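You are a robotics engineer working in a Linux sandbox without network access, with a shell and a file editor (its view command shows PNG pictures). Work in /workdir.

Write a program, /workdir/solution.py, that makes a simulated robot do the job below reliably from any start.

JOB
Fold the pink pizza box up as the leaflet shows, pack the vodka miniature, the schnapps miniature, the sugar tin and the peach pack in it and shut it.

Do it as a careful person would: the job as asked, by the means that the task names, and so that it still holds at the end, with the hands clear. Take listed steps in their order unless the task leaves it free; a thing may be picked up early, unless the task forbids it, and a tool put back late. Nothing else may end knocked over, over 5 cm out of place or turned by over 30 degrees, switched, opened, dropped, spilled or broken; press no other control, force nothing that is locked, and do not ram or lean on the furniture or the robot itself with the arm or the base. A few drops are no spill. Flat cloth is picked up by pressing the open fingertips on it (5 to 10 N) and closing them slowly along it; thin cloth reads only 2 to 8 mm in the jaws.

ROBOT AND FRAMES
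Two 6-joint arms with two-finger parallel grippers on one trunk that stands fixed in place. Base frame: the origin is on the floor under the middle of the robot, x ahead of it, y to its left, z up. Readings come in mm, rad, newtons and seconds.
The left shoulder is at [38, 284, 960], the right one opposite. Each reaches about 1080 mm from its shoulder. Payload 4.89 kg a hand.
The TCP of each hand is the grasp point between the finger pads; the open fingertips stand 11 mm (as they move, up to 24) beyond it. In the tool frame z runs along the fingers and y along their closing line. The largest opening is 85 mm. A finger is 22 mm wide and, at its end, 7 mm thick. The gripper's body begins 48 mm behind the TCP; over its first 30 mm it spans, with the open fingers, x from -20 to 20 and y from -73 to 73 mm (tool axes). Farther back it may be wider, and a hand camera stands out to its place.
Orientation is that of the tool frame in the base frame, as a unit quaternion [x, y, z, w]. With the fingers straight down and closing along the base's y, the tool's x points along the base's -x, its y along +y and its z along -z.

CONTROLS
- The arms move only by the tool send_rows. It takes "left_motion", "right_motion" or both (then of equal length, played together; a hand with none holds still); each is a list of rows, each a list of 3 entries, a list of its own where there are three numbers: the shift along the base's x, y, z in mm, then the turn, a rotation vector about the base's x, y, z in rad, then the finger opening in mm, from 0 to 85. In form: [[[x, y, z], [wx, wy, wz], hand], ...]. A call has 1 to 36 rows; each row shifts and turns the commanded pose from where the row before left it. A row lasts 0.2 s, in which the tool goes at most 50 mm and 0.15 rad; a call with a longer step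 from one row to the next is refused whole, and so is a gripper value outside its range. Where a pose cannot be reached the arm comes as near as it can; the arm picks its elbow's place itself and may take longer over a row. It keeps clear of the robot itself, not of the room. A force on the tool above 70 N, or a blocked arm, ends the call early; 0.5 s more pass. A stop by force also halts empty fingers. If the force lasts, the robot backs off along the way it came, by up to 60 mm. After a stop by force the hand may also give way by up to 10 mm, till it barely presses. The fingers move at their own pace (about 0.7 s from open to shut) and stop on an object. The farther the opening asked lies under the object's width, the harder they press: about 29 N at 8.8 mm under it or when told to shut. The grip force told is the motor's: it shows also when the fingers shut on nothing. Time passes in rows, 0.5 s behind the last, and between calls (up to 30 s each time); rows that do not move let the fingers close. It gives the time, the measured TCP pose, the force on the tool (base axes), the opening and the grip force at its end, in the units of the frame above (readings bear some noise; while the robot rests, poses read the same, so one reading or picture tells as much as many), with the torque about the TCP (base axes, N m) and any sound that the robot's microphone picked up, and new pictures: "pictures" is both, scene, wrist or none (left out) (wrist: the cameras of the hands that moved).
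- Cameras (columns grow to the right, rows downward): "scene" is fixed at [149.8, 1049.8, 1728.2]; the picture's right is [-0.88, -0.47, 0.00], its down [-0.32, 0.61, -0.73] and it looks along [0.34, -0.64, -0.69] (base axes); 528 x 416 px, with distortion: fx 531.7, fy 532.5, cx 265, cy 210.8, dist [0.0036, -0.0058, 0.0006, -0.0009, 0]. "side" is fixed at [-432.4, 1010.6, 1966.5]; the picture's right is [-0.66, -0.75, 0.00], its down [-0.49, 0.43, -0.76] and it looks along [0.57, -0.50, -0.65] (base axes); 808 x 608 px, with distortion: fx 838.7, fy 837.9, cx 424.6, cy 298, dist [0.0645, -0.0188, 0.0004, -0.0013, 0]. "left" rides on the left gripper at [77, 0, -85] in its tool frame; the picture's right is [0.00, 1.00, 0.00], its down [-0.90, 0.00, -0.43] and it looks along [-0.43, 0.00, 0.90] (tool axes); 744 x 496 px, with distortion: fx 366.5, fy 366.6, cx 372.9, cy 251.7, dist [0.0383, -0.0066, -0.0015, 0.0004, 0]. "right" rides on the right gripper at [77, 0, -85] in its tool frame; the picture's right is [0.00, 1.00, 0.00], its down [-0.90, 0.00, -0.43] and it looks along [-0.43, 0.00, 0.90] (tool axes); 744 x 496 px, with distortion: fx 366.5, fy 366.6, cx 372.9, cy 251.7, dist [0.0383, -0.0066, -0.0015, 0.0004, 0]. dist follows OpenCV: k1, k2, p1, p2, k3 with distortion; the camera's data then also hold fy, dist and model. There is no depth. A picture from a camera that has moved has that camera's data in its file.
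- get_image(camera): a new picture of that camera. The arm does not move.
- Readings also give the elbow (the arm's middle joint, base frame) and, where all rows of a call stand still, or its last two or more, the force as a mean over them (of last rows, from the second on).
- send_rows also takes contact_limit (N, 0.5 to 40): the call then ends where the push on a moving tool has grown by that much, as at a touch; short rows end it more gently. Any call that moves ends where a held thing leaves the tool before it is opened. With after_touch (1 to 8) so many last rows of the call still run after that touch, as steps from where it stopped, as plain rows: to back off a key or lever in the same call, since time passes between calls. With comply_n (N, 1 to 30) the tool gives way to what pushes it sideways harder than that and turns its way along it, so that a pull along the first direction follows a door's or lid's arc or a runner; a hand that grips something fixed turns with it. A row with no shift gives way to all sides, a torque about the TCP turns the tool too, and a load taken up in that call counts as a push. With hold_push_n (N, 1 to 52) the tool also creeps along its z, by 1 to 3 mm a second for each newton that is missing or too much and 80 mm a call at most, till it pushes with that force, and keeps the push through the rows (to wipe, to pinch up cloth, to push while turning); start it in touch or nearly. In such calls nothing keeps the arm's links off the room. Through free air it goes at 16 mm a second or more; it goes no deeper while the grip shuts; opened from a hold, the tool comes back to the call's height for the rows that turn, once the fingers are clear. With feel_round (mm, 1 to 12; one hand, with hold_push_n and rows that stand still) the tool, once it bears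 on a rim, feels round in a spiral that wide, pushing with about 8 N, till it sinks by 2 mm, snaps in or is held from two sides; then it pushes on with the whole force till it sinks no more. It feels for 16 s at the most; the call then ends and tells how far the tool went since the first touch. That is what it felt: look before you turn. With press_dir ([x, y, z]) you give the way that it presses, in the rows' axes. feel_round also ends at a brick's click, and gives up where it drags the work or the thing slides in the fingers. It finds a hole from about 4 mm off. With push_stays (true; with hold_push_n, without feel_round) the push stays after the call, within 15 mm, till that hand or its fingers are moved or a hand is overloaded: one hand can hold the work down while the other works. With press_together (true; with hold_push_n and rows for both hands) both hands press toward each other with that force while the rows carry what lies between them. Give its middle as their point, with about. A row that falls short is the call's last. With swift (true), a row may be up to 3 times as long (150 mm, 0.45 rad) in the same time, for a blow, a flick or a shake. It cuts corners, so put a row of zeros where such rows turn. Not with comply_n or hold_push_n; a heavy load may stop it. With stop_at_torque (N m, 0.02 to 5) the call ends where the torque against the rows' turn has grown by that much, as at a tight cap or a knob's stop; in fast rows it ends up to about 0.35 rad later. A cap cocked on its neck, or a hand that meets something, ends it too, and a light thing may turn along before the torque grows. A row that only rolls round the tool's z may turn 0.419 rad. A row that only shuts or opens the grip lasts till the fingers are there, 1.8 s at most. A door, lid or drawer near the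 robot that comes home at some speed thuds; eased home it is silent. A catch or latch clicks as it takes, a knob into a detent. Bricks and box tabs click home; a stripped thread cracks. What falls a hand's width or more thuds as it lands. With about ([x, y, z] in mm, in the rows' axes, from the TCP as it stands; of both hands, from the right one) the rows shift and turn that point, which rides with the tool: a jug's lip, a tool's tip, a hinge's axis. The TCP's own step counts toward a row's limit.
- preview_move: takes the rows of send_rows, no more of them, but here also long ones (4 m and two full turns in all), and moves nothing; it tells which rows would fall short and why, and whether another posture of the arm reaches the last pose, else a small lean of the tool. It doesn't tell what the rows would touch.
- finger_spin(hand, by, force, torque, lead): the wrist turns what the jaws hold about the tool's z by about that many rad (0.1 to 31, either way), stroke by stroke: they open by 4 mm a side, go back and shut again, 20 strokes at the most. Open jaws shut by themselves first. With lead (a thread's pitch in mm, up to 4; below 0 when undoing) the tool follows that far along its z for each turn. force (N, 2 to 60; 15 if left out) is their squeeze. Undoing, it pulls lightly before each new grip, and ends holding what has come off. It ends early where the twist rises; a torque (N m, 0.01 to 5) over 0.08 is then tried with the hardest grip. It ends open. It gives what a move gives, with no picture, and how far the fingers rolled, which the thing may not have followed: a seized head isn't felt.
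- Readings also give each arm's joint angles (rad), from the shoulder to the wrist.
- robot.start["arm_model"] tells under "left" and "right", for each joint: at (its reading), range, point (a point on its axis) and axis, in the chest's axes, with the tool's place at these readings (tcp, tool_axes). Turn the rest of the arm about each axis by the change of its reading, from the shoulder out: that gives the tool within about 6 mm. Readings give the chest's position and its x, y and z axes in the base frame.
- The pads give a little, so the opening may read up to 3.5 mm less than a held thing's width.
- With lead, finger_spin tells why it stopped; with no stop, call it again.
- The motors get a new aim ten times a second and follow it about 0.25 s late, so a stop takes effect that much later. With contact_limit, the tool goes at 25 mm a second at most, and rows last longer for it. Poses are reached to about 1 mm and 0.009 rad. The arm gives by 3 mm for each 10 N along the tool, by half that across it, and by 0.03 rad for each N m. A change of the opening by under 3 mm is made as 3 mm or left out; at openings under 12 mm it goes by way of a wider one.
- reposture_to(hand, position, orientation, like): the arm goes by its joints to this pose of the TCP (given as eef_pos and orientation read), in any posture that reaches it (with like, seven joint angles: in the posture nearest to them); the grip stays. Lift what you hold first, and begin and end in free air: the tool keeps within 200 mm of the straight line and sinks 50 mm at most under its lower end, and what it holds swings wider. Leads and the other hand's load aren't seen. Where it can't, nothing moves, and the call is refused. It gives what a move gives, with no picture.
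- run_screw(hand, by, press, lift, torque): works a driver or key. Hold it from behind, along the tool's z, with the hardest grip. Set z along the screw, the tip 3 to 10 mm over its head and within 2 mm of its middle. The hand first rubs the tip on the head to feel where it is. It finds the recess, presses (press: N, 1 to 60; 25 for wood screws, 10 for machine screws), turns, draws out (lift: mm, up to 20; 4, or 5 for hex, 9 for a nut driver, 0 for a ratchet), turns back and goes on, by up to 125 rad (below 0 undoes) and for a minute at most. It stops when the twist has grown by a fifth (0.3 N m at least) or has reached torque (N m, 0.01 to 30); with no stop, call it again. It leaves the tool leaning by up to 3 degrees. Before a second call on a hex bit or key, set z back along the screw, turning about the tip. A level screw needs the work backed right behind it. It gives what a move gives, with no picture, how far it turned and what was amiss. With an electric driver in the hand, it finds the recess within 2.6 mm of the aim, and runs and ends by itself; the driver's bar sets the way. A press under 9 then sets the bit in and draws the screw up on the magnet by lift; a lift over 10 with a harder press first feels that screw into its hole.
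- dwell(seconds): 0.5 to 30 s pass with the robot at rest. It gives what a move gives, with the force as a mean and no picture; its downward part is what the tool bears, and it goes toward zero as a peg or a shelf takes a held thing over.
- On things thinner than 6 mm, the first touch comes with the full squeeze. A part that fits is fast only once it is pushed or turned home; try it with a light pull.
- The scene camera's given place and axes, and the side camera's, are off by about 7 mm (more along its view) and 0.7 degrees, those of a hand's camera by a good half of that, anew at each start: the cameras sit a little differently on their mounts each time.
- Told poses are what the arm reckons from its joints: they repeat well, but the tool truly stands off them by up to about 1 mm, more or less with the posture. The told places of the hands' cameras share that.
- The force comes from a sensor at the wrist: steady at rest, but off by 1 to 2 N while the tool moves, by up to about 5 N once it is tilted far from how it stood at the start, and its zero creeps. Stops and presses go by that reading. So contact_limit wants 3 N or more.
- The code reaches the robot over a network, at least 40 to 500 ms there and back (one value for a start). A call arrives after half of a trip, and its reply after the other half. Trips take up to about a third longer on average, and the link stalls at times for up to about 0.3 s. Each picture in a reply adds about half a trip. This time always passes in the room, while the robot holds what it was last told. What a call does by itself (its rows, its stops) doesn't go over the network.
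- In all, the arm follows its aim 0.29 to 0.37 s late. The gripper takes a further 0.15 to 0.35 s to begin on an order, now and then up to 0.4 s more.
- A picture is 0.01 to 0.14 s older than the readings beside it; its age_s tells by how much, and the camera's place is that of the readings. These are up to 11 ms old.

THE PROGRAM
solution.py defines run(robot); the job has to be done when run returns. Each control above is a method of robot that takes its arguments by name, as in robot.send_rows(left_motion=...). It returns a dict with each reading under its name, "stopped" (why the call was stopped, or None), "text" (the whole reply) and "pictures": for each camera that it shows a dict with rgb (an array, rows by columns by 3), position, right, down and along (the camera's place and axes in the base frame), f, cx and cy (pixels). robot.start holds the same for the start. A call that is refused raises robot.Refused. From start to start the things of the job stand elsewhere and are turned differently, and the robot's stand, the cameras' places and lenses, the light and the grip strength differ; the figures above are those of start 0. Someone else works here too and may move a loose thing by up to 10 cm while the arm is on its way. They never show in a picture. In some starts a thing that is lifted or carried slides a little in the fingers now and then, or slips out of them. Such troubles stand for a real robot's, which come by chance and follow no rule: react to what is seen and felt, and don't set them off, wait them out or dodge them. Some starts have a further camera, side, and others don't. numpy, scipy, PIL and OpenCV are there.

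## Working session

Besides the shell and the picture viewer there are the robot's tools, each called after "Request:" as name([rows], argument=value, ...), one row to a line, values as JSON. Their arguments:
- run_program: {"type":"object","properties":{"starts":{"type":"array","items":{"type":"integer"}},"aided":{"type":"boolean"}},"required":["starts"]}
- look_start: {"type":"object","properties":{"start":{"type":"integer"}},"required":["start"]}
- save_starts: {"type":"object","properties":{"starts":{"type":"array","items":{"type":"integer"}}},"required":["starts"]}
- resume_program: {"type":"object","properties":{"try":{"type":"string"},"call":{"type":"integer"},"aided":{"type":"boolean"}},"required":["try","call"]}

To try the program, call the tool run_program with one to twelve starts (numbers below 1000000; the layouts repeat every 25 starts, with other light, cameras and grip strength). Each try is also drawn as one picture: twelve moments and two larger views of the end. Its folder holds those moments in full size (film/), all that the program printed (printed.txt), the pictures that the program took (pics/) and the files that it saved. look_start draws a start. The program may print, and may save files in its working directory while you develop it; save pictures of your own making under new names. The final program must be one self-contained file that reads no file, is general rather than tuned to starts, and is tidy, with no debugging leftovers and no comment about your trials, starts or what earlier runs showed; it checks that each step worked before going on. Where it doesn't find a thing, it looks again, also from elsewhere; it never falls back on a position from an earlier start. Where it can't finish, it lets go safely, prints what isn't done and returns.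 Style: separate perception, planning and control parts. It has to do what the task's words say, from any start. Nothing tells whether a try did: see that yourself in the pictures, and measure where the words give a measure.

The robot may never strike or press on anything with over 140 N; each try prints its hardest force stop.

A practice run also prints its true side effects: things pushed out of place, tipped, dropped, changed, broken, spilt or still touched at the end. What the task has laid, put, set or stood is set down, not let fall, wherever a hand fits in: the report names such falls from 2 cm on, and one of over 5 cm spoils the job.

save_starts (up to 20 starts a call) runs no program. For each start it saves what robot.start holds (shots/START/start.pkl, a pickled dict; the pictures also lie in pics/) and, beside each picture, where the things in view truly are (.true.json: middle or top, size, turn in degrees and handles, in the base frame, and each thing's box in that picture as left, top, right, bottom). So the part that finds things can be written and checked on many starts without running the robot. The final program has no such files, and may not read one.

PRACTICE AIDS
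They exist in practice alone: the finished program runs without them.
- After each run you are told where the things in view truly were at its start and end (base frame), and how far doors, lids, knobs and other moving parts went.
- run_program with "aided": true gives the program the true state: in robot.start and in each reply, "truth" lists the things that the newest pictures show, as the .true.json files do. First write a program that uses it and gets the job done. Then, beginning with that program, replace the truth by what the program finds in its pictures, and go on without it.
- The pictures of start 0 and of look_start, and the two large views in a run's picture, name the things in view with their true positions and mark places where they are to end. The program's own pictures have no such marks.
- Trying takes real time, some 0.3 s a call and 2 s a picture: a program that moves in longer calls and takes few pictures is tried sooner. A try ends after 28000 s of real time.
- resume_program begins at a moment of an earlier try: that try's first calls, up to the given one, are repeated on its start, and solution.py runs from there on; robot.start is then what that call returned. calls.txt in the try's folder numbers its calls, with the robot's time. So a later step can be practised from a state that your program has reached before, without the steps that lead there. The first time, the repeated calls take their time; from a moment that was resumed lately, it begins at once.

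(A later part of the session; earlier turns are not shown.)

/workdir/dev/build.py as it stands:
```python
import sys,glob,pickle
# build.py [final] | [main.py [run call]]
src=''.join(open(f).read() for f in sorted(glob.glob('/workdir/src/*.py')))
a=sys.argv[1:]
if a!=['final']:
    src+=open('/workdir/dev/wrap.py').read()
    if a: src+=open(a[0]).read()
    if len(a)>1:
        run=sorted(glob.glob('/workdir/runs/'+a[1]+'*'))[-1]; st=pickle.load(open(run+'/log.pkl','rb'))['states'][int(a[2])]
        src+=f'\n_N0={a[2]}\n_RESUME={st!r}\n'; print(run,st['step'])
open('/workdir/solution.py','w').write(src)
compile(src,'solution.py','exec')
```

```bash
cd /workdir; cat src/d_control.py src/b_see.py
```

```text
# ======================================================================================
# Control
# ======================================================================================

def row_between(a, b):
    turn = Rotation.from_matrix(tool_rotation(*b.angles) @ tool_rotation(*a.angles).T).as_rotvec()
    return [(b.tcp - a.tcp).tolist(), turn.tolist(), float(b.opening)]


class Arms:
    """The two hands, moved through aims in the base frame."""

    def __init__(self, robot):
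        self.robot = robot
        self.reading = robot.start
        self.clicks = 0
        self.wall = None
        self.commanded = {hand: self.measured(hand, WIDE) for hand in HANDS}

    def measured(self, hand, opening):
        rotation = Rotation.from_quat(self.reading[f'{hand}_orientation']).as_matrix()
        return Pose(np.array(self.reading[f'{hand}_eef_pos'], float), np.array(tool_angles(rotation)), opening)

    def force(self, hand):
        return np.array(self.reading[f'{hand}_force'], float)

    def width(self, hand):
        return self.reading[f'{hand}_grip_width']

    def holds(self, hand):
        """Whether something keeps the jaws wider than they were asked to be."""
        return self.width(hand) > 1 and self.reading[f'{hand}_finger_force'] > 5

    def present(self, hand, finger=None):
        """The aim that the hand was last given."""
        tcp, (spin, roll, pitch), opening = self.commanded[hand]
        aim = Aim(tcp, spin, opening, finger, roll, pitch)
        return aim.shifted(aim.rotation() @ aim.tip())

    def resync(self, hand):
        self.commanded[hand] = self.measured(hand, self.commanded[hand].opening)

    def note(self, reply):
        self.reading = reply
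        self.clicks += sum(line.count('click') for line in reply['text'].splitlines() if line.startswith('heard'))

    def move(self, hand, aims, step=40.0, rest=0, **options):
        """Go through the aims by step mm a row, then rest for some rows.  Tells whether a touch ended it."""
        poses = spread(self.commanded[hand], [reachable(hand, aim, self.wall) for aim in aims], step)
        poses += (poses[-1:] or [self.commanded[hand]]) * rest
        while poses:
            batch = poses[:36]
            rows = [row_between(a, b) for a, b in zip([self.commanded[hand]] + batch, batch)]
            self.note(self.robot.send_rows(**{f'{hand}_motion': rows}, **options))
            text, done = self.reading['text'], len(batch)
            self.commanded[hand] = batch[-1]
            if self.reading['stopped'] or 'out of reach' in text:
                self.resync(hand)
                if 'as much as was asked' in text:
                    return True
                if 'held thing left' not in text:
                    raise Failure(f"the {hand} arm fell short: {self.reading['stopped'] or 'out of reach'}")
                done = max(1, int(re.search(r'stopped in row (\d+)', text)[1]))
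            poses = poses[done:]
        return False

    def travel(self, hand, aims, step=40.0):
        """A move that ends in free air, where the measured pose is the commanded one."""
        self.move(hand, aims, step, rest=2)
        self.resync(hand)

    def press(self, hand, aims, direction, force, rest=0, **options):
        """A move during which the hand keeps pushing along direction."""
        self.move(hand, aims, rest=rest, hold_push_n=force, press_dir=direction.tolist(), **options)
        pose = self.commanded[hand]
        stiffness = 2.0 if abs(direction[2]) > 0.5 else 3.3
        crept = self.measured(hand, pose.opening).tcp - self.force(hand) / stiffness - pose.tcp
        self.commanded[hand] = pose._replace(tcp=pose.tcp + direction * (crept @ direction))

    def grip(self, hand, opening, rest=2):
        """Move the fingers alone."""
        self.commanded[hand] = self.commanded[hand]._replace(opening=opening)
        self.move(hand, [], rest=rest)

    def wait(self, seconds):
        self.note(self.robot.dwell(seconds=seconds))

    def picture(self, camera):
        return self.robot.get_image(camera=camera)['pictures'][camera]


class Bench:
    """The robot at the table: it keeps track of the box and the goods, and moves in the box frame."""

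    def __init__(self, robot):
        self.arms = Arms(robot)
        self.box = Box(vec(700, 100, USUAL_TABLE), 0)
        self.mounts = {}
        self.things = {}

    @property
    def table(self):
        return self.box.origin[2]

    def placed(self, aims):
        return [aim.placed(self.box) for aim in aims]

    def move(self, hand, aims, **options):
        return self.arms.move(hand, self.placed(aims), **options)

    def travel(self, hand, aims, **options):
        self.arms.travel(hand, self.placed(aims), **options)

    def press(self, hand, aims, direction, force, **options):
        self.arms.press(hand, self.placed(aims), turned(UP * self.box.yaw) @ direction, force, **options)

    def touch_down(self, hand, aim, margin):
        """Lower the hand onto what should lie at the aim.  Tells how much higher that is."""
        self.travel(hand, [aim.shifted(UP * margin)])
        if not self.move(hand, [aim.shifted(-UP * margin)], step=2, contact_limit=3):
            raise Failure('the fingers found no surface under them')
        target = reachable(hand, aim.placed(self.box), self.arms.wall)
        return self.arms.present(hand, target.finger).point[2] - target.point[2]

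    def view(self, camera):
        return View(camera, self.arms.picture(camera), self.mounts.get(camera, np.zeros(6)))

    def view_from(self, hand, aim):
        self.travel(hand, [aim])
        return self.view(hand)

    def look(self, hand, aim, changes=()):
        """Bring the box's place up to date and choose among the changed angles.  Tells the fitted angles."""
        view = self.view_from(hand, aim)
        self.box = likeliest(self.box, view, changes)
        fitted = fit_box(self.box, view)
        self.box = replace(fitted, angles=self.box.angles)
        return fitted.angles

    def find_box(self, hand, aim, slack=0):
        """Look for the box from the aim, and if need be from higher up.  A shift within slack is not believed."""
        for rise in (0, 0, 60, 120, 120):
            view = self.view_from(hand, aim.shifted(UP * rise))
            found = relocate(self.box, view)
            shift = np.linalg.norm(found.origin - self.box.origin)
            if agreement(found, view) > 0.5:
                if shift > slack:
                    self.box = replace(found, angles=self.box.angles)
                if shift < 12:
                    return
        raise Failure('the box was not found')

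    def box_has_moved(self):
        view = self.view('scene')
        found = relocate(self.box, view)
        return agreement(found, view) > 0.3 and np.linalg.norm(found.origin - self.box.origin) > 8

    def hold(self, hand, aim, force, way_in=(), slack=0):
        """Press the box onto the table with shut fingers, without dragging it, and leave the hand there."""
        way = [*way_in, touching(aim, -UP).shifted(UP * 2)]
        above = way[0].shifted(UP * CLEAR)
        self.find_box(hand, above, slack)
        self.travel(hand, [above, *way])
        free = self.arms.force(hand)
        self.arms.press(hand, [], -UP, force, rest=7, push_stays=True)
        drag = (self.arms.force(hand) - free) * vec(1, 1)
        self.arms.press(hand, [self.arms.present(hand).shifted(drag / 3.5)], -UP, force, rest=3, push_stays=True)

    def park(self, hand):
        """Set down what the hand holds, draw it back and take it out of the way."""
        arms = self.arms
        if arms.holds(hand):
            arms.move(hand, [arms.present(hand).at_height(self.table)], step=4, contact_limit=4)
            arms.grip(hand, min(WIDE, arms.width(hand) + 15))
        unloaded = arms.present(hand).shifted(UP * max(arms.force(hand)[2], 0) / 2)
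        parked = Aim(PARKING[hand] + UP * (self.table + 200), np.clip(unloaded.spin, 90, 330), WIDE)
        if np.linalg.norm(parked.point - unloaded.point) > 10:
            arms.travel(hand, [unloaded, unloaded.backed(100), parked])

    def clear_hands(self):
        """Park both hands, the one that holds the box last."""
        for hand in sorted(HANDS, key=lambda hand: self.arms.force(hand)[2]):
            self.park(hand)
# ======================================================================================
# Perception
# ======================================================================================

class View:
    """A picture with its camera.  mount is the camera's error: a shift and a turn in its own axes."""

    def __init__(self, camera, picture, mount=np.zeros(6)):
        self.camera = camera
        self.mount = mount
        self.rgb = cv2.GaussianBlur(np.asarray(picture['rgb'], np.float32), (0, 0), 0.8)
        self.told_position = np.array(picture['position'], float)
        self.told_axes = Rotation.from_matrix(np.c_[picture['right'], picture['down'], picture['along']]).as_matrix()
        self.focal = np.array([picture['f'], picture.get('fy', picture['f'])])
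        self.centre = np.array([picture['cx'], picture['cy']])
        self.distortion = picture.get('dist', [0] * 5)
        red, green, blue = np.moveaxis(self.rgb, 2, 0)
        glare = np.maximum(green - 150, 0) / 1000       # overexposed card turns white
        pinkness = (red + blue - 2 * green) / (red + blue + 2 * green + 80) + glare
        self.pinkness = cv2.morphologyEx(pinkness, cv2.MORPH_CLOSE, cv2.getStructuringElement(cv2.MORPH_ELLIPSE, (9, 9)))
        self.brightness = self.rgb.max(axis=2)

    def pose(self, mount=None):
        mount = self.mount if mount is None else mount
        return self.told_position + self.told_axes @ mount[:3], self.told_axes @ turned(mount[3:])

    def project(self, points, mount=None):
        position, axes = self.pose(mount)
        local = (points - position) @ axes
        x, y = np.moveaxis(np.clip(local[..., :2] / np.maximum(local[..., 2:], 1), -20, 20), -1, 0)
        k1, k2, p1, p2, k3 = self.distortion
        r2 = np.minimum(x * x + y * y, 2.5)
        radial = 1 + r2 * (k1 + r2 * (k2 + r2 * k3)) + 2 * (p1 * y + p2 * x)
        return np.stack([x * radial + p2 * r2, y * radial + p1 * r2], -1) * self.focal + self.centre

    def on_level(self, pixels, height):
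        """Where the pixels' rays meet a level plane."""
        position, axes = self.pose()
        plain = cv2.undistortPoints(((pixels - self.centre) / self.focal)[:, None], np.eye(3), np.array(self.distortion, float))
        rays = np.c_[plain[:, 0], np.ones(len(plain))] @ axes.T
        return position + rays * (height - position[2]) / np.minimum(rays[:, 2:], -0.05)

    def from_above(self, image, points):
        """The image resampled at a grid of points of the room; NaN where the picture ends."""
        pixels = self.project(points).astype(np.float32)
        return cv2.remap(image, pixels, None, cv2.INTER_LINEAR, borderValue=(np.nan,) * 4)


def sample(image, pixels):
    return map_coordinates(image, [pixels[..., 1], pixels[..., 0]], order=1, cval=np.nan)


def level_grid(centre, half, cell):
    """A square, level grid of points: rows run along y, columns along x."""
    x, y = np.meshgrid(*[np.arange(-half, half + cell / 2, cell)] * 2)
    return centre + np.stack([x, y, np.zeros_like(x)], -1)


def rim_points(spacing=5.0):
    """Points along the rims of all panels: panel numbers, places, directions, and which lie on creases."""
    numbers, places, directions = [], [], []
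    for number, panel in enumerate(PANELS.values()):
        corners = [vec(x, y, CARD / 2) for x, y in panel.outline]
        for a, b in zip(corners, corners[1:] + corners[:1]):
            length = np.linalg.norm(b - a)
            count = int(length / spacing)
            for k in range(1, count):
                numbers.append(number)
                places.append(a + (b - a) * k / count)
                directions.append((b - a) / length)
    owners = [sum(abs(cv2.pointPolygonTest(np.float32(panel.outline), place[:2], True)) < 0.1 for panel in PANELS.values())
              for place in places]
    return np.array(numbers), np.array(places), np.array(directions), np.array(owners) > 1


RIM = rim_points()
Outline = namedtuple('Outline', 'panels points pixels normals')


def silhouette(box, view):
    mask = np.zeros(view.pinkness.shape, np.uint8)
    for panel, (rotation, shift) in zip(PANELS.values(), box.frames()):
        corners = np.array([(x, y, z) for x, y in panel.outline for z in (0, CARD)]) @ rotation.T + shift
        cv2.fillConvexPoly(mask, cv2.convexHull(np.round(view.project(corners) * 8).astype(np.int32)), 1, shift=3)
    return mask.astype(np.float32)


def expected_outline(box, view):
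    """The rim points that should part card from background in the picture, with outward normals."""
    numbers, places, directions, on_crease = RIM
    rim = box.carry(numbers, np.array([places, places + directions, places + UP]))
    middle, ahead, upper = view.project(rim)
    normals = (ahead - middle)[:, ::-1] * [1, -1]
    normals /= np.linalg.norm(normals, axis=1, keepdims=True) + 1e-9
    mask = silhouette(box, view)
    step = sum(sample(mask, middle - k * normals) - sample(mask, middle + k * normals) for k in (5, 9)) / 2
    normals *= np.sign(np.nan_to_num(step))[:, None]
    seen_face = np.sign(np.sum((rim[2] - rim[0]) * (view.pose()[0] - rim[0]), axis=1))
    outer_face = np.sign(np.sum((upper - middle) * normals, axis=1))
    points = places + np.outer(np.where(on_crease, outer_face, seen_face), UP * CARD / 2)       # cut edges are not pink
    keep = np.abs(step) > 0.95
    numbers, points = numbers[keep], points[keep]
    return Outline(numbers, points, view.project(box.carry(numbers, points)), normals[keep])


def seen_outline(box, view, span):
    """The expected outline, moved onto the card's edge where one shows within span pixels."""
    expected = expected_outline(box, view)
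    offsets = np.arange(-span - 4, span + 4.1, 0.5)
    lines = expected.pixels[:, None] + offsets[:, None] * expected.normals[:, None]
    along = expected.normals[:, None, ::-1] * [1, -1]
    profiles = np.mean([sample(view.pinkness, lines + k * along) for k in (-2, 0, 2)], axis=0)
    profiles = np.minimum(profiles, 0.13)
    slopes = np.nan_to_num(-gaussian_filter1d(profiles, 2.0, axis=1, order=1))
    best = 8 + np.argmax(slopes[:, 8:-8], axis=1)
    rows = np.arange(len(best))
    before, peak, after = (slopes[rows, best + k] for k in (-1, 0, 1))
    shift = offsets[best] + 0.25 * (after - before) / np.maximum(2 * peak - before - after, 1e-9)
    inside, outside = profiles[rows, best - 8], profiles[rows, best + 8]
    keep = ((peak >= np.maximum(before, after)) & (inside > 0.04) & (inside - outside > 0.035)
            & (sample(view.brightness, lines[rows, best + 8]) > 50))
    pixels = expected.pixels + shift[:, None] * expected.normals
    return Outline(expected.panels[keep], expected.points[keep], pixels[keep], expected.normals[keep])


def outline_errors(box, view, outline, mount=None):
    pixels = view.project(box.carry(outline.panels, outline.points), mount)
    return np.sum((pixels - outline.pixels) * outline.normals, axis=1)


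def agreement(box, view):
    """The share of the expected outline that the picture bears out, where the dark hands don't hide it."""
    in_sight = np.sum(sample(view.brightness, expected_outline(box, view).pixels) > 65)
    return len(seen_outline(box, view, 2).panels) / max(in_sight, 60)


def prior(deviations):
    """The deviations as many small errors, which a robust loss does not discount."""
    return np.repeat(deviations, 100) / 10


def fit_box(box, view):
    """Fit the box's place and the angles of its folded panels to a picture."""
    free = [name for name, angle in box.angles.items() if angle]
    scales = np.array([3, 3, 1] + [5] * len(free), float)

    def changed(x):
        dx, dy, dyaw, *folds = x * scales
        moved = replace(box, origin=box.origin + vec(dx, dy), yaw=box.yaw + dyaw)
        return moved.folded({name: box.angles[name] + fold for name, fold in zip(free, folds)})

    def errors(x, outline):
        return np.concatenate([prior(x), outline_errors(changed(x), view, outline)])

    x = np.zeros(len(scales))
    for span in (14, 7, 3):
        outline = seen_outline(changed(x), view, span)
        x = least_squares(errors, x, args=(outline,), loss='cauchy', f_scale=span / 4, max_nfev=15).x
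    return changed(x)


def calibrate(box, views, height_doubt):
    """Fit the flat blank's place, the table's height and each camera's mount to several views."""
    cameras = sorted({view.camera for view in views})
    scales = np.array([30, 30, height_doubt, 10] + ([2.5] * 3 + [0.25] * 3) * len(cameras))

    def changed(x):
        values = x * scales
        return (replace(box, origin=box.origin + values[:3], yaw=box.yaw + values[3]),
                dict(zip(cameras, values[4:].reshape(-1, 6))))

    def errors(x, outlines):
        moved, mounts = changed(x)
        return np.concatenate([3.3 * prior(x)] + [outline_errors(moved, view, outline, mounts[view.camera])
                                                  for view, outline in zip(views, outlines)])

    x = np.zeros(len(scales))
    for span in (20, 10, 5, 3):
        outlines = [seen_outline(changed(x)[0], view, span) for view in views]
        x = least_squares(errors, x, args=(outlines,), loss='soft_l1', f_scale=span / 4, max_nfev=15).x
        for view in views:
            view.mount = changed(x)[1][view.camera]
    return changed(x)


def search_box(box, views, half, turns, cell=5.0):
    """The place within half of the box's present one, turned by one of turns, that best fits the pictures."""
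    radius = 380
    grid = level_grid(box.origin, half + radius, cell)
    slopes = np.zeros(grid.shape[:2] + (2,), np.float32)
    for view in views:
        pinkness = view.from_above(np.clip(view.pinkness, 0, 0.11), grid)
        slopes += np.nan_to_num(np.stack(np.gradient(pinkness), -1))
    slopes = cv2.GaussianBlur(slopes, (0, 0), 1.2)
    eye = views[0].pose()[0]
    shadows = []
    for panel, (rotation, shift) in zip(PANELS.values(), box.frames()):
        rays = np.array([vec(x, y) for x, y in panel.outline]) @ rotation.T + shift - eye
        shadows.append(eye + rays * (box.origin[2] - eye[2]) / np.minimum(rays[:, 2:], -20) - box.origin)
    found = []
    for turn in turns:
        shape = np.zeros((int(2 * radius / cell) + 1,) * 2, np.uint8)
        for shadow in shadows:
            corners = ((shadow @ turned(UP * turn).T)[:, :2] + radius) / cell
            cv2.fillPoly(shape, [np.round(corners * 8).astype(np.int32)], 1, shift=3)
        template = np.stack(np.gradient(shape.astype(np.float32)), -1)
        _, score, _, (column, row) = cv2.minMaxLoc(cv2.matchTemplate(slopes, template, cv2.TM_CCORR))
        found.append((score, column * cell - half, row * cell - half, turn))
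    _, dx, dy, turn = max(found)
    return replace(box, origin=box.origin + vec(dx, dy), yaw=box.yaw + turn)


def relocate(box, view):
    """The box where the picture shows it, also if it has been moved a long way."""
    rough = search_box(box, [view], 130, range(-30, 31, 3))
    near, far = fit_box(box, view), fit_box(search_box(rough, [view], 40, range(-6, 7, 2)), view)
    return far if agreement(far, view) > agreement(near, view) + 0.2 else near


def likeliest(box, view, changes):
    """The box as it is or with one of the changed angles, whichever covers the picture's pink best."""
    evidence = np.clip((view.pinkness - 0.05) / 0.03, -1, 1) * (view.brightness > 60)

    def merit(change):
        surprise = sum(abs(angle - box.angles.get(name, 0)) for name, angle in change.items())
        return np.sum(silhouette(box.folded(change), view) * evidence) - 10 * surprise

    return box.folded(max([{}, *changes], key=merit))


def find_wall(views, centre, cell=4.0):
    """The wall at the table's right end: the line about centre where beige turns into grey."""
    grid = level_grid(centre, 400, cell)
    slopes = np.zeros(grid.shape)
    for view in views:
        red, green, blue = np.moveaxis(view.rgb, 2, 0)
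        plain = (view.brightness > 50) & (np.abs(red - green) < 0.2 * green)
        warmth = np.where(plain, (red + green - 2 * blue) / (red + green + 2 * blue + 1), np.nan)
        by_y, by_x = np.gradient(cv2.GaussianBlur(view.from_above(warmth, grid), (7, 7), 1.5))
        slopes[..., :2] += np.clip(np.nan_to_num(np.stack([by_x, by_y], -1)), -0.02, 0.02)
    found = []
    for azimuth in range(60, 170):
        normal = heading(azimuth)
        steps, edges = np.histogram((grid - centre) @ normal, np.arange(-300, 301, cell), weights=slopes @ normal)
        steps = gaussian_filter1d(steps, 1.0)
        found.append((steps.min(), azimuth, centre @ normal + edges[steps.argmin()] + cell / 2))
    _, azimuth, offset = min(found)
    return Wall(heading(azimuth), offset)


def patches(view):
    """Contours and hues of the patches that stand out from the grey table or from the pink card."""
    grey = (view.brightness > 60) & (view.rgb.min(axis=2) > 0.75 * view.brightness) & (view.pinkness < 0.04)
    cast = np.median(view.rgb[grey], axis=0) if grey.any() else np.ones(3)
    balanced = view.rgb * cast.mean() / cast
    red, green, blue = np.moveaxis(balanced, 2, 0)
    redness = (red - np.minimum(green, blue)) / (red + 30) * (red > 45)
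    yellowness = (green - blue) / (red + 30)
    masks = [redness > 0.11, redness > 0.2, (redness > 0.15) & (red > 100)]
    masks += [(redness > 0.11) & (yellowness + redness / 4 > level) for level in (0.07, 0.12)]
    for level in range(150, 241, 15):       # the tin's lid is bright, and white where it glares
        masks += [red > level, (red > level) | (redness > 0.11)]
    for mask in masks:
        mask = cv2.morphologyEx(mask.astype(np.uint8), cv2.MORPH_CLOSE, np.ones((3, 3), np.uint8))
        for contour in cv2.findContours(mask, cv2.RETR_LIST, cv2.CHAIN_APPROX_SIMPLE)[0]:
            pixels, area = contour[:, 0].astype(float), cv2.contourArea(contour)
            whole = pixels.min() > 1 and np.all(pixels < np.array(mask.shape[::-1]) - 2)
            if whole and area > max(300, 0.85 * cv2.contourArea(cv2.convexHull(contour))):
                inside = cv2.drawContours(np.zeros_like(mask), [contour], 0, 1, cv2.FILLED)
                hue, saturation, value = rgb_to_hsv(*cv2.mean(balanced, inside)[:3])
                if saturation > 0.04 and value > 0.8 * cast.mean():
                    yield pixels, (hue * 360 + 180) % 360 - 180


def fit_thing(name, view, pixels, table):
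    """The thing's pose that best explains a contour, and the misfit that remains."""
    directions = np.array([heading(azimuth) for azimuth in range(0, 360, 10)]).T
    eye = view.pose()[0]
    contour = view.on_level(pixels, table + 10)
    (x, y), (width, length), turn = cv2.minAreaRect(contour[:, :2].astype(np.float32))
    if not (35 < min(width, length) and max(width, length) < 130):
        return np.inf, None

    def errors(pose):
        rays = Frame(vec(*pose[:2], table), pose[2]).place(GOODS[name].hull) - eye
        shadow = eye + rays * (table + 10 - eye[2]) / rays[:, 2:]
        return np.max(shadow @ directions, axis=0) - np.max(contour @ directions, axis=0)

    fit = min((least_squares(errors, [x, y, turn + quarter], max_nfev=12) for quarter in range(0, 360, 90)),
              key=lambda fit: fit.cost)
    return np.sqrt(np.mean(fit.fun ** 2)), Thing(vec(*fit.x[:2], table), fit.x[2], name)


def find_things(view, table):
    """The goods that show whole in the picture, by name."""
    fits = [fit_thing(name, view, pixels, table) for pixels, hue in patches(view)
            for name, kind in GOODS.items() if kind.hues[0] <= hue < kind.hues[1]]
    return {thing.name: thing for misfit, thing in sorted(fits, key=lambda fit: -fit[0]) if misfit < 2.2}
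```

```bash
cd /workdir; ls runs/040_start12 runs/040_start12/film; cat dev/wrap.py dev/from.sh dev/m_from.py dev/sec.sh; cut -c1-260 runs/040_start12/printed.txt | head -90
```

```text
runs/040_start12:
calls.txt
film
film.png
log.pkl
log.txt
pics
printed.txt
solution.py

runs/040_start12/film:
00_467s.png
01_521s.png
02_549s.png
03_612s.png
04_646s.png
05_721s.png
06_763s.png
07_848s.png
08_894s.png
09_993s.png
10_1046s.png
11_1142s.png


# ---- development wrapper: logs calls, truth and views --------------------------------
import sys as _sys, pickle as _pickle, traceback as _tb, copy as _copy, time as _time
np.set_printoptions(precision=1, suppress=True, linewidth=220)
_SHORT={'left side':'LS','right side':'RS','left front ear':'LFE','right front ear':'RFE','left back ear':'LBE','right back ear':'RBE','front wall':'FW','wall top':'WT','inner wall':'IW','back wall':'BW','lid':'LID','left lid wing':'LW','right lid wing':'RW','lid flap':'FL'}
class _Proxy:
    def __init__(s, robot):
        s.r=robot; s.start=robot.start; s.Refused=robot.Refused; s.n=globals().get('_N0',0); s.T={}; s.shown={}; s.log=open('log.txt','w'); s.views=[]; s.bench=None; s.states={}
        s.truth(robot.start)
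    def truth(s,o):
        s.fresh=[]
        for x in o.get('truth') or []: s.T[x['name']]=x; s.fresh.append(x['name'])
    def true_box(s):
        b=s.T.get('pink pizza box')
        if not b: return None
        c=np.array(b['centre'][:2]+[740.]); yaw=b['yaw']
        P={'front wall':(0,-91.5),'back wall':(0,91.5),'left side':(-101.5,0),'right side':(101.5,0)}
        pr=[(0j,complex(*b['centre'][:2]))]+[(complex(*v),complex(*s.T['pink pizza box '+k]['pivot'][:2])) for k,v in P.items() if 'pink pizza box '+k in s.fresh]
        if len(pr)>2:
            a,cc=np.array(pr).T; r=((cc-cc.mean())*np.conj(a-a.mean())).sum(); r/=abs(r); t=cc.mean()-r*a.mean(); c=np.array([t.real,t.imag,740.]); yaw=np.degrees(np.angle(r))
        return Box(c,yaw,{k.replace('lid ','') :s.T['pink pizza box '+k]['now'] for k in _SHORT if 'pink pizza box '+k in s.T})
    def state(s):
        out=[]
        for k,v in _SHORT.items():
            x=s.T.get('pink pizza box '+k)
            if x and abs(x['now']-s.shown.get(k,0))>0.7: s.shown[k]=x['now']; out.append(f"{v}={x['now']:.0f}")
        for k in GOODS:
            x=s.T.get(k)
            if x:
                v=np.array(x['centre']+[x['yaw'],x['tilt']])
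                if np.abs(v-s.shown.get(k,0)).max()>1.5: s.shown[k]=v; out.append(f"{k[:4]}{s.bench.box.local(v[:3]).round()}y{(v[3]+90-s.bench.box.yaw)%360:.0f}t{v[4]:.0f}")
        b=s.true_box()
        if b: out.insert(0,f"err{s.bench.box.local(b.origin)}{b.yaw-s.bench.box.yaw:+.1f}"+(f" tilt{s.T['pink pizza box']['tilt']}" if s.T['pink pizza box']['tilt'] else ''))
        return ' '.join(out)
    def note(s,*a): print('   #',*a,file=s.log,flush=True)
    def __getattr__(s,name):
        def call(**kw):
            f=_sys._getframe(1); names=[]
            while f:
                if isinstance(f.f_locals.get('self'),Bench): s.bench=f.f_locals['self']
                if f.f_code.co_name in ('run','_run','carry_out'): break
                if f.f_code.co_name not in ('move','travel','<listcomp>','picture','view','call'): names.append(f"{f.f_code.co_name}:{f.f_lineno-f.f_code.co_firstlineno}")
                f=f.f_back
            b=s.bench.box
            s.states[s.n]=dict(origin=b.origin.tolist(),yaw=float(b.yaw),angles={k:float(v) for k,v in b.angles.items()},mounts={k:v.tolist() for k,v in s.bench.mounts.items()},commanded={h:(p.tcp.tolist(),p.angles.tolist(),float(p.opening)) for h,p in s.bench.arms.commanded.items()},step=names[-1] if names else '',wall=s.bench.arms.wall and (s.bench.arms.wall.normal.tolist(),float(s.bench.arms.wall.offset)))
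            o=getattr(s.r,name)(**kw); s.n+=1; s.truth(o); line=f"{s.n} {o.get('time_s',0):.0f}s {'<'.join(names[:2])} "
            if name=='get_image':
                p=o['pictures'][kw['camera']]; t=s.true_box()
                s.views.append(dict(n=s.n,camera=kw['camera'],tag=names,true=t and (t.origin,t.yaw,t.angles),T=_copy.deepcopy(s.T),fresh=s.fresh,**s.states[s.n-1])); line+='PIC '+kw['camera']
            else:
                for h in HANDS:
                    if h+'_motion' in kw or name=='dwell':
                        R=Rotation.from_quat(o[h+'_orientation']).as_matrix(); w=o[h+'_grip_width']
                        tip=np.array(o[h+'_eef_pos'])+R@Aim(UP,0,w).tip(); a=tool_angles(R)
                        line+=f"{h[0].upper()}{b.local(tip)} p{a[2]:.0f} g{w:.1f}{'/%.0f'%o[h+'_finger_force'] if o[h+'_finger_force']>2 and w>1 else ''} F{np.array(o[h+'_force'])@turned(UP*b.yaw)}"
                extra=[l[:110] for l in o['text'].split('\n') if not l.startswith(('time_s','left_','right_','chest','left joints allow','right joints allow','stops so far')) and 'as much as' not in l]
                if extra: line+=f' {extra}'
            print(re.sub(r'\[ +','[',re.sub(' +',' ',line+' '+s.state())),file=s.log,flush=True)
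            return o
        return call
_run=run
def run(robot):
    global _P
    _P=_Proxy(robot); _co=carry_out
    def co(bench,title,*a): _P.note(title,'cpu %.0f'%_time.process_time()); return _co(bench,title,*a)
    globals()['carry_out']=co; t0=_time.process_time()
    try:
        if '_RESUME' in globals():
            bench=Bench(_P); r=_RESUME; bench.box=Box(np.array(r['origin']),r['yaw'],r['angles']); bench.mounts={k:np.array(v) for k,v in r['mounts'].items()}
            bench.arms.commanded={h:Pose(np.array(p[0]),np.array(p[1]),p[2]) for h,p in r['commanded'].items()}; _P.bench=bench; bench.arms.wall=Wall(np.array(r['wall'][0]),r['wall'][1])
            _main(bench)
        elif '_main' in globals():
            _P.bench=Bench(_P); _main(_P.bench)
        else: _run(_P)
    except Exception as e:
        _tb.print_exc(file=_P.log); print('EXC',repr(e)[:300])
    _P.log.flush()
    _pickle.dump(dict(views=_P.views,states=_P.states),open('log.pkl','wb'))
    print('calls',_P.n,'cpu %.0f'%(_time.process_time()-t0))
#!/bin/bash
# from.sh RUN first last [call] [pre]
cd /workdir; n=${4:-$(grep -B1 -m1 "^   # .*$2" runs/$1/log.txt | head -1 | cut -d' ' -f1)}
python3 dev/build.py dev/m_from.py $1 $n >/dev/null; printf '_FIRST="%s"; _LAST="%s"; _PRE="%s"\n' "$2" "$3" "$5" >> solution.py; echo call $n
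def _main(bench):
    titles=[s[0] for s in STEPS]
    a=[i for i,t in enumerate(titles) if _FIRST in t][0]; b=[i for i,t in enumerate(titles) if _LAST in t][0]
    exec(_PRE)
    for step in STEPS[a:b+1]:
        if not carry_out(bench,*step): print('FAILED',step[0]); return
#!/bin/bash
# sec.sh RUN "title" [n lines] [width]
awk -v t="$2" '/^   #/{on=index($0,t)>0} on' /workdir/runs/$1/log.txt | grep -v "hold:\|park:\|touch_down\|view_from:1" | sed -E 's/ [0-9]+s / /; s/\[.stopped in row ([0-9]+) \((left|right) hand\): (.{22})[^]]*\]/STOP\1 \3/; s/ -?0?\.[0-9]? ?\]([-+][0-9])/]\1/' | head -${3:-40} | cut -c1-${4:-170}
Trying to shut the lid: the left arm fell short: out of reach.
Trying to shut the lid: the lid stands open by 139 degrees.
Trying to shut the lid: the left arm fell short: stopped in row 28 (left hand): the force on the tool passed its limit at 79 N (the readings are from after the stop); the commanded pose is now the measured one.
Trying to shut the lid: the box was not found.
FAILED shut the lid
calls 431 cpu 9
```

View /workdir/runs/040_start12/film.png

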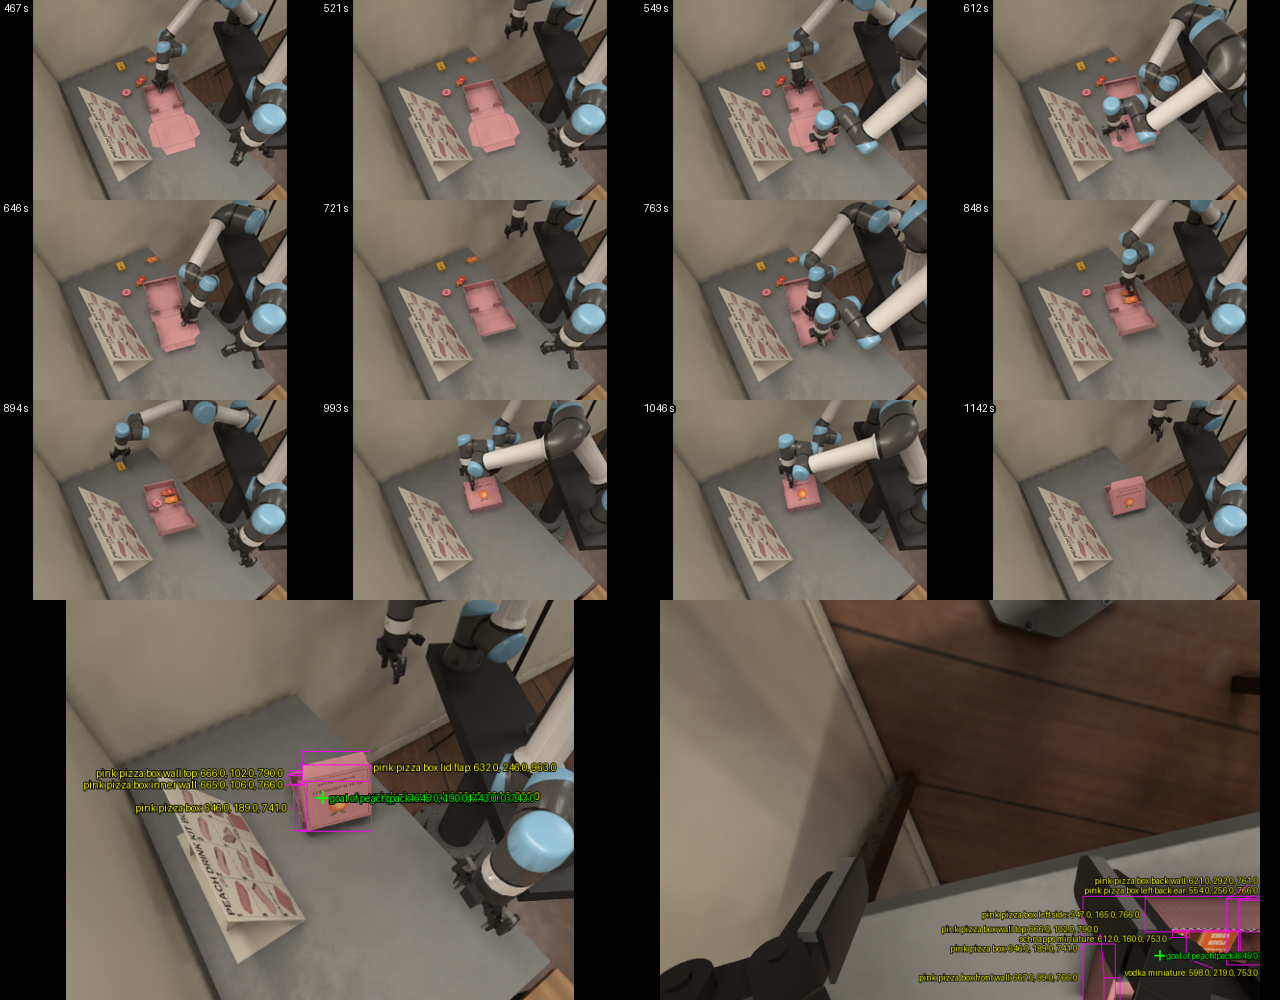

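```bash
cd /workdir; cut -c1-250 runs/040_start12/log.txt | grep -v "park:" | head -70
```

```text
   # shut the lid cpu 1
363 955s view_from:1<find_box:3 R[-170.2 50.2 215. ] p40 g85.1 F[-0.2 -1.5 -1.5] err[-1.8 0.3 0.3]+0.0 LS=90 LBE=92 RBE=91 FW=89 WT=92 IW=87 BW=24 LID=3 LW=94 RW=94 FL=66 vodk[-41. 40. 13.]y360t0 schn[-41. -22. 13.]y1t0 suga[42. 44. 13.]y267t0 peac[-
364 0s view_from:2<find_box:3 PIC right err[-1.8 0.3 0.3]+0.0
365 957s view_from:1<look:2 R[-170. 50.3 220.4] p40 g85.1 F[-0.2 -1.5 -1.5] err[0.6 0.3 0.3]-0.1
366 0s view_from:2<look:2 PIC right err[0.6 0.3 0.3]-0.1
367 962s view_from:1<find_box:3 R[-90.2 -96.5 169.3] p26 g0.0 F[-0.9 0.7 -0.5] err[-0.7 -0.7 0.3]-0.1 RS=90
368 0s view_from:2<find_box:3 PIC right err[-0.7 -0.7 0.3]-0.1
369 965s hold:5<shut_lid:6 R[-89.8 -95.7 59.6] p26 g0.0 F[-1.7 0.6 0.1] err[-0.7 -0.7 0.3]-0.1
370 967s press:2<hold:7 R[-89.4 -95.5 50.1] p27 g0.0 F[-3. 1.7 13.5] err[-0.5 -0.8 0.3]+0.1
371 969s press:2<hold:9 R[-89.3 -95.5 50.1] p27 g0.0 F[-2.6 -1. 14.8] err[-0.5 -0.8 0.3]+0.1
372 973s shut_lid:7 L[54.8 304.9 170.2] p-0 g85.1 F[0.1 -1.4 -0.4] err[-0.4 -0.8 0.3]+0.0
373 981s shut_lid:8 L[54.9 33.4 189. ] p0 g85.1 F[0.1 0.2 0.1] err[-0.4 -0.8 0.3]+0.0 LID=13
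374 984s shut_lid:8 L[54.6 -47.7 106.5] p0 g87.1 F[-2.5 9.1 21.4] err[-0.4 -0.8 0.3]+0.0 RBE=108 LID=57 FL=63
375 991s shut_lid:10 L[54.9 -42.6 99.8] p0 g85.1/20 F[-1. -0.9 11.2] err[-0.4 -0.8 0.3]+0.0 RBE=91 LID=66 FL=67
376 993s shut_lid:11 L[54.8 -49. 76.7] p0 g84.8/19 F[-3.7 -3.1 12.5] err[-0.4 -0.8 0.3]+0.0 RBE=89 LID=74 FL=68
377 997s shut_lid:12 L[54.9 -53. 78.7] p0 g86.8/23 F[-0.7 1.3 18.7] err[-0.4 -0.8 0.3]+0.0 LID=71 LW=93 FL=64
378 1002s shut_lid:13 L[63.5 -71.7 94. ] p3 g89.6/22 F[-13.9 36.3 53.5] err[10.7 -15.3 0.3]-3.3 RBE=116 FW=90 LID=63 FL=58 vodk[-26. 27. 13.]y356t0 schn[-30. -35. 13.]y356t0 suga[56. 19. 13.]y260t0 peac[-33. -69. 26.]y356t42
379 1003s shut_lid:14 L[60. -55.4 100.4] p2 g87.7/23 F[8.9 -10.4 39.3] err[6.5 -10. 0.3]-2.7 RBE=89 LID=67 RW=94 FL=62 vodk[-30. 32. 13.]y356t0 schn[-34. -30. 13.]y357t0 suga[51. 25. 13.]y261t0 peac[-37. -64. 26.]y357t42
384 1021s view_from:1<find_box:3 R[-169.4 50. 219.4] p40 g85.1 F[-0.2 -1.3 -1.5] err[5.6 -9.1 0.3]-2.8 LBE=90 BW=34
385 0s view_from:2<find_box:3 PIC right err[5.6 -9.1 0.3]-2.8
386 1024s view_from:1<look:2 R[-170.3 50.9 220.9] p40 g85.1 F[-0.4 -1.3 -1.3] err[0.5 0.3 0.3]-0.2
387 0s view_from:2<look:2 PIC right err[0.5 0.3 0.3]-0.2
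388 1028s view_from:1<find_box:3 R[-89.6 -96.3 169.6] p26 g0.0 F[-1.2 0.4 0.4] err[-0.6 -0.9 0.3]-0.0
389 0s view_from:2<find_box:3 PIC right err[-0.6 -0.9 0.3]-0.0
390 1032s hold:5<shut_lid:6 R[-90.2 -96. 59.4] p26 g0.0 F[-1.3 0.7 0. ] err[-0.6 -0.9 0.3]-0.0
391 1034s press:2<hold:7 R[-90. -95.5 50.2] p27 g0.0 F[-3.7 1.7 14.8] err[-0.6 -0.9 0.3]-0.0
392 1035s press:2<hold:9 R[-90. -95.5 50.2] p27 g0.0 F[-2.4 -0.7 16.4] err[-0.6 -0.9 0.3]-0.0
393 1039s shut_lid:7 L[54.5 222. 259.2] p0 g85.1 F[0.3 -1.2 -0.4] err[-0.5 -0.9 0.3]-0.1
394 1046s shut_lid:8 L[55.2 -52. 104.5] p0 g87.1 F[-0.8 0.7 17.4] err[-0.5 -0.9 0.3]-0.1 LID=68 FL=45
395 1053s shut_lid:10 L[55.4 -46.5 101.7] p0 g81.5/20 F[1.3 -11.3 16.7] err[-0.8 -0.1 0.3]+0.4 FL=62
396 1055s shut_lid:11 L[55.2 -51.5 77.6] p0 g81.5/20 F[1. -10.7 14.7] err[-1.5 2.3 0.3]+0.7 LID=76 LW=91 RW=91 vodk[-41. 41. 13.]y0t0 schn[-40. -20. 13.]y1t0 suga[41. 39. 13.]y265t0 peac[-42. -55. 26.]y1t41
397 1060s shut_lid:12 L[55.1 -56. 76.3] p0 g86.4/23 F[-0.2 -5.6 11.9] err[-1.5 2.3 0.3]+0.7 LID=77 FL=48
398 1062s shut_lid:13 L[54.7 -57.2 53.8] p0 g76.0 F[1.2 -1.6 2.1] ['stopped in row 10 (left hand): the held thing left the tool; the commanded pose is now the measured one'] err[-3.9 22.7 0.3]+1.6 LID=92 FL=-12 vodk[-44. 62. 13.]y1t0 schn[-42. 2. 13.
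399 1064s shut_lid:13 L[54.7 -56.6 54.2] p-0 g76.9/2 F[-1.1 -1.5 4.6] err[-3.9 22.7 0.3]+1.6 FL=-13
400 1067s shut_lid:14 L[55.4 -54.3 73.5] p-0 g76.3 F[0.3 -0.7 -0.2] err[-3.7 24.7 0.3]+2.0 LID=85 FL=0 suga[38. 62. 13.]y266t0 peac[-44. -33. 25.]y2t36
403 1080s view_from:1<look:2 R[-169.8 49.6 219.9] p40 g85.1 F[-0.4 -1.5 -1.5] err[-26. 39. 0.3]+12.7
404 0s view_from:2<look:2 PIC right err[-26. 39. 0.3]+12.7
406 1088s view_from:1<find_box:3 R[-170.3 50.5 220. ] p40 g85.1 F[-0.1 -1.6 -1.6] err[-26.7 43.6 0.3]+13.6
407 0s view_from:2<find_box:3 PIC right err[-26.7 43.6 0.3]+13.6
408 1090s view_from:1<find_box:3 R[-169.8 49.7 220.3] p40 g85.1 F[-0.3 -0.5 -0.5] err[-1.5 1.3 0.3]-0.0
409 0s view_from:2<find_box:3 PIC right err[-1.5 1.3 0.3]-0.0
410 1093s view_from:1<look:2 R[-170.1 50.4 220.5] p40 g85.1 F[-0.8 -0. -0.6] err[-2.6 0.9 0.3]-0.1
411 0s view_from:2<look:2 PIC right err[-2.6 0.9 0.3]-0.1
412 1098s view_from:1<find_box:3 R[-89.8 -96.2 169.8] p26 g0.0 F[-1.8 1.4 -0.3] err[-1.3 -0.7 0.3]-0.0
413 0s view_from:2<find_box:3 PIC right err[-1.3 -0.7 0.3]-0.0
414 1101s hold:5<shut_lid:6 R[-90.3 -95.9 59.1] p26 g0.0 F[-1.4 1. 0.3] err[-1.3 -0.7 0.3]-0.0
415 1103s press:2<hold:7 R[-90.2 -95.3 50.4] p27 g0.0 F[-4.1 0.8 15.7] err[-1.3 -0.7 0.3]-0.0
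416 1104s press:2<hold:9 R[-90.1 -95.9 50.2] p27 g0.0 F[-2.3 1.9 15.1] err[-1.3 -0.7 0.3]-0.0
417 1108s shut_lid:7 L[54.8 182.1 274.4] p-0 g85.1 F[0.4 -0.8 0.2] err[-1.2 -0.8 0.3]+0.2
418 1114s shut_lid:8 L[66.1 -20.3 163.6] p1 g85.1 F[-1.4 -0.9 5.1] ['stopped in row 28 (left hand): the force on the tool passed its limit at 79 N (the readings are from after the'] err[3.4 -25. 0.3]-9.2 RBE=100 LID=68 FL=15 vodk[-29. 21. 13.]y350t0 
421 1127s view_from:1<find_box:3 R[-169.8 50.2 219.6] p40 g85.1 F[-0.4 -0.7 -0.8] err[3.6 -25.3 0.3]-9.4
422 0s view_from:2<find_box:3 PIC right err[3.6 -25.3 0.3]-9.4
423 1129s view_from:1<find_box:3 R[-170.3 49.7 220.1] p40 g85.1 F[-0.4 -1. -1.2] err[-2. -0.1 0.3]-0.0
424 0s view_from:2<find_box:3 PIC right err[-2. -0.1 0.3]-0.0
425 1132s view_from:1<find_box:3 R[-170.2 49.5 280.6] p40 g85.1 F[-0.4 -0.6 -1.6] err[-2. -0.1 0.3]-0.0
426 0s view_from:2<find_box:3 PIC right err[-2. -0.1 0.3]-0.0
427 1135s view_from:1<find_box:3 R[-170.3 49.7 339.9] p40 g85.1 F[-0.3 -1.2 -1.5] err[-2. -0.1 0.3]-0.0
428 0s view_from:2<find_box:3 PIC right err[-2. -0.1 0.3]-0.0
429 1137s view_from:1<find_box:3 R[-169.9 51.2 339.6] p40 g85.1 F[-0.3 -1.2 -1.3] err[-2. -0.1 0.3]-0.0
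430 0s view_from:2<find_box:3 PIC right err[-2. -0.1 0.3]-0.0
```

```bash
cd /workdir; dev/sec.sh 039_start12 "peach" 60 220; sed -n 335,365p runs/040_start12/calls.txt | cut -c1-200; echo; sed -n 335,365p runs/039_start12/calls.txt | cut -c1-200
```

```text
   # pack the peach pack cpu 11
337 view_from:2<find_box:3 PIC right err[-1.3 0.2]+0.0
338 see_things:2<approach:13 R[210.5 -345.4 72.7] p20 g64.4 F[-0. -1.4 -1.7] err[-0.7 0.6]+0.1
339 see_things:3<approach:13 PIC right err[-0.7 0.6]+0.1
340 pick_up:2<pack:3 R[211.2 -345.3 38.1] p20 g64.4 F[0.3 -2.2 -1.9] err[-0.7 0.6]+0.1
341 pick_up:3<pack:3 R[211.1 -345.3 12.6] p20 g64.4 F[0.5 -1.6 -1.6] err[-0.7 0.6]+0.1
342 grip:3<pick_up:5 R[211.8 -346.2 9.7] p20 g49.1/11 F[0.3 -1.4 -1.4] err[-0.7 0.6]+0.1
343 pick_up:9<pack:3 R[211.1 -345.1 73.4] p20 g43.2 F[0.2 -1.8 -2.2] STOP4 the held thing left th err[-0.7 0.6]+0.1
344 put_down:5<pack:4 R[49.8 -25. 73.1] p20 g43.2 F[-0.2 -0.7 -0.7] err[-0.9 0.5]+0.2
345 box_has_moved:1<put_down:7 PIC scene err[-0.9 0.5]+0.2
348 view_from:2<find_box:3 PIC right err[-0.9 0.5]+0.2
349 see_things:2<locate:2 R[13.1 -239. 280.6] p0 g85.1 F[-0.9 -0.3 -1. ] err[-1.9 0.7]+0.1
350 see_things:3<locate:2 PIC right err[-1.9 0.7]+0.1
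351 see_things:2<approach:13 R[208.7 -343.3 72.7] p20 g64.4 F[-0. -1.4 -1.7] err[-1.6 0.9]-0.1
352 see_things:3<approach:13 PIC right err[-1.6 0.9]-0.1
353 pick_up:2<pack:3 R[209.7 -342.5 37.8] p20 g64.4 F[-0.1 -1.3 -1.6] err[-1.6 0.9]-0.1
354 pick_up:3<pack:3 R[209.1 -343.4 12.9] p20 g64.4 F[0.4 -1.1 -1.6] err[-1.6 0.9]-0.1
355 grip:3<pick_up:5 R[209.8 -344.4 10. ] p20 g49.1/11 F[0.4 -1.4 -1.9] err[-1.6 0.9]-0.1
356 pick_up:9<pack:3 R[207.8 -343. 73.6] p20 g49.1/11 F[0.5 -1.8 -2.7] err[-1.6 0.9]-0.1 peac[207. -343. 74.]y280t0
357 put_down:5<pack:4 R[49.2 -25. 73.4] p20 g49.1/11 F[-0.2 -0.9 -1. ] err[-1.9 0.8]+0.1 peac[48. -26. 73.]y360t8
358 box_has_moved:1<put_down:7 PIC scene err[-1.9 0.8]+0.1
359 put_down:10<pack:4 R[49.1 -24.8 15.4] p20 g48.4/10 F[0. -0.8 -1.5] err[-1.9 0.8]+0.1 peac[49. -26. 17.]y360t5
360 grip:3<put_down:14 R[48.7 -24.8 17. ] p20 g54.7 F[-0.2 -0.8 -1.1] err[-1.9 0.8]+0.1 peac[48. -25. 13.]y359t0
361 put_down:15<pack:4 R[48.6 -25.2 117.4] p20 g54.7 F[-0.6 -0.8 -1.7] err[-1.9 0.8]+0.1
335 886.5 s send_rows
336 890.0 s send_rows
337 890.3 s get_image
338 894.5 s send_rows
339 894.8 s get_image
340 896.8 s send_rows
341 898.8 s send_rows
342 900.7 s send_rows
343 902.4 s send_rows
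344 907.6 s send_rows
345 907.9 s get_image
346 912.7 s send_rows
347 916.2 s send_rows
348 916.5 s get_image
349 919.9 s send_rows
350 920.2 s get_image
351 924.8 s send_rows
352 925.1 s get_image
353 927.2 s send_rows
354 929.0 s send_rows
355 931.0 s send_rows
356 932.6 s send_rows
357 937.9 s send_rows
358 938.1 s get_image
359 943.0 s send_rows
360 944.9 s send_rows
361 947.4 s send_rows
362 951.7 s send_rows
363 954.8 s send_rows
364 955.0 s get_image
365 957.2 s send_rows

335 887.0 s send_rows
336 890.4 s send_rows
337 890.8 s get_image
338 895.0 s send_rows
339 895.2 s get_image
340 897.2 s send_rows
341 899.3 s send_rows
342 901.2 s send_rows
343 902.7 s send_rows
344 908.0 s send_rows
345 908.2 s get_image
346 913.0 s send_rows
347 916.5 s send_rows
348 916.8 s get_image
349 920.2 s send_rows
350 920.5 s get_image
351 925.1 s send_rows
352 925.4 s get_image
353 927.5 s send_rows
354 929.4 s send_rows
355 931.9 s send_rows
356 933.6 s send_rows
357 938.9 s send_rows
358 939.1 s get_image
359 943.8 s send_rows
360 945.6 s send_rows
361 948.2 s send_rows
362 952.5 s send_rows
363 955.6 s send_rows
364 955.9 s get_image
365 957.9 s send_rows
```

```bash
cd /workdir; sed -n 2p runs/040_start12/log.txt; grep -o "^[0-9]* \|peac[^ ]* [^ ]* [^ ]*" runs/040_start12/log.txt | tr -d '\n' | sed 's/[0-9]* \([0-9]* \)*\([0-9]* peac\)/ \2/g' | cut -c1-900; echo; ls runs/040_start12/pics | head -20; ls runs/040_start12/pics | wc -l
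```

```text
363 955s view_from:1<find_box:3 R[-170.2 50.2 215. ] p40 g85.1 F[-0.2 -1.5 -1.5] err[-1.8 0.3 0.3]+0.0 LS=90 LBE=92 RBE=91 FW=89 WT=92 IW=87 BW=24 LID=3 LW=94 RW=94 FL=66 vodk[-41. 40. 13.]y360t0 schn[-41. -22. 13.]y1t0 suga[42. 44. 13.]y267t0 peac[-42. -56. 27.]y1t42
 363 peac[-42. -56. 27.]y1t 378 peac[-33. -69. 26.]y356t42379 peac[-37. -64. 26.]y357t42380 peac[-38. -62. 34.]y357t39381 peac[-38. -63. 26.]y357t 396 peac[-42. -55. 26.]y1t 398 peac[-44. -35. 25.]y2t 400 peac[-44. -33. 25.]y2t36401 peac[-52. -26. 25.]y14t 418 peac[-46. -74. 25.]y351t36419 420 421 422 423 424 425 426 427 428 429 430 431 

420_right.json
420_right.png
422_right.json
422_right.png
424_right.json
424_right.png
442_right.json
442_right.png
444_right.json
444_right.png
446_right.json
446_right.png
462_right.json
462_right.png
465_right.json
465_right.png
467_right.json
467_right.png
469_right.json
469_right.png
32
```

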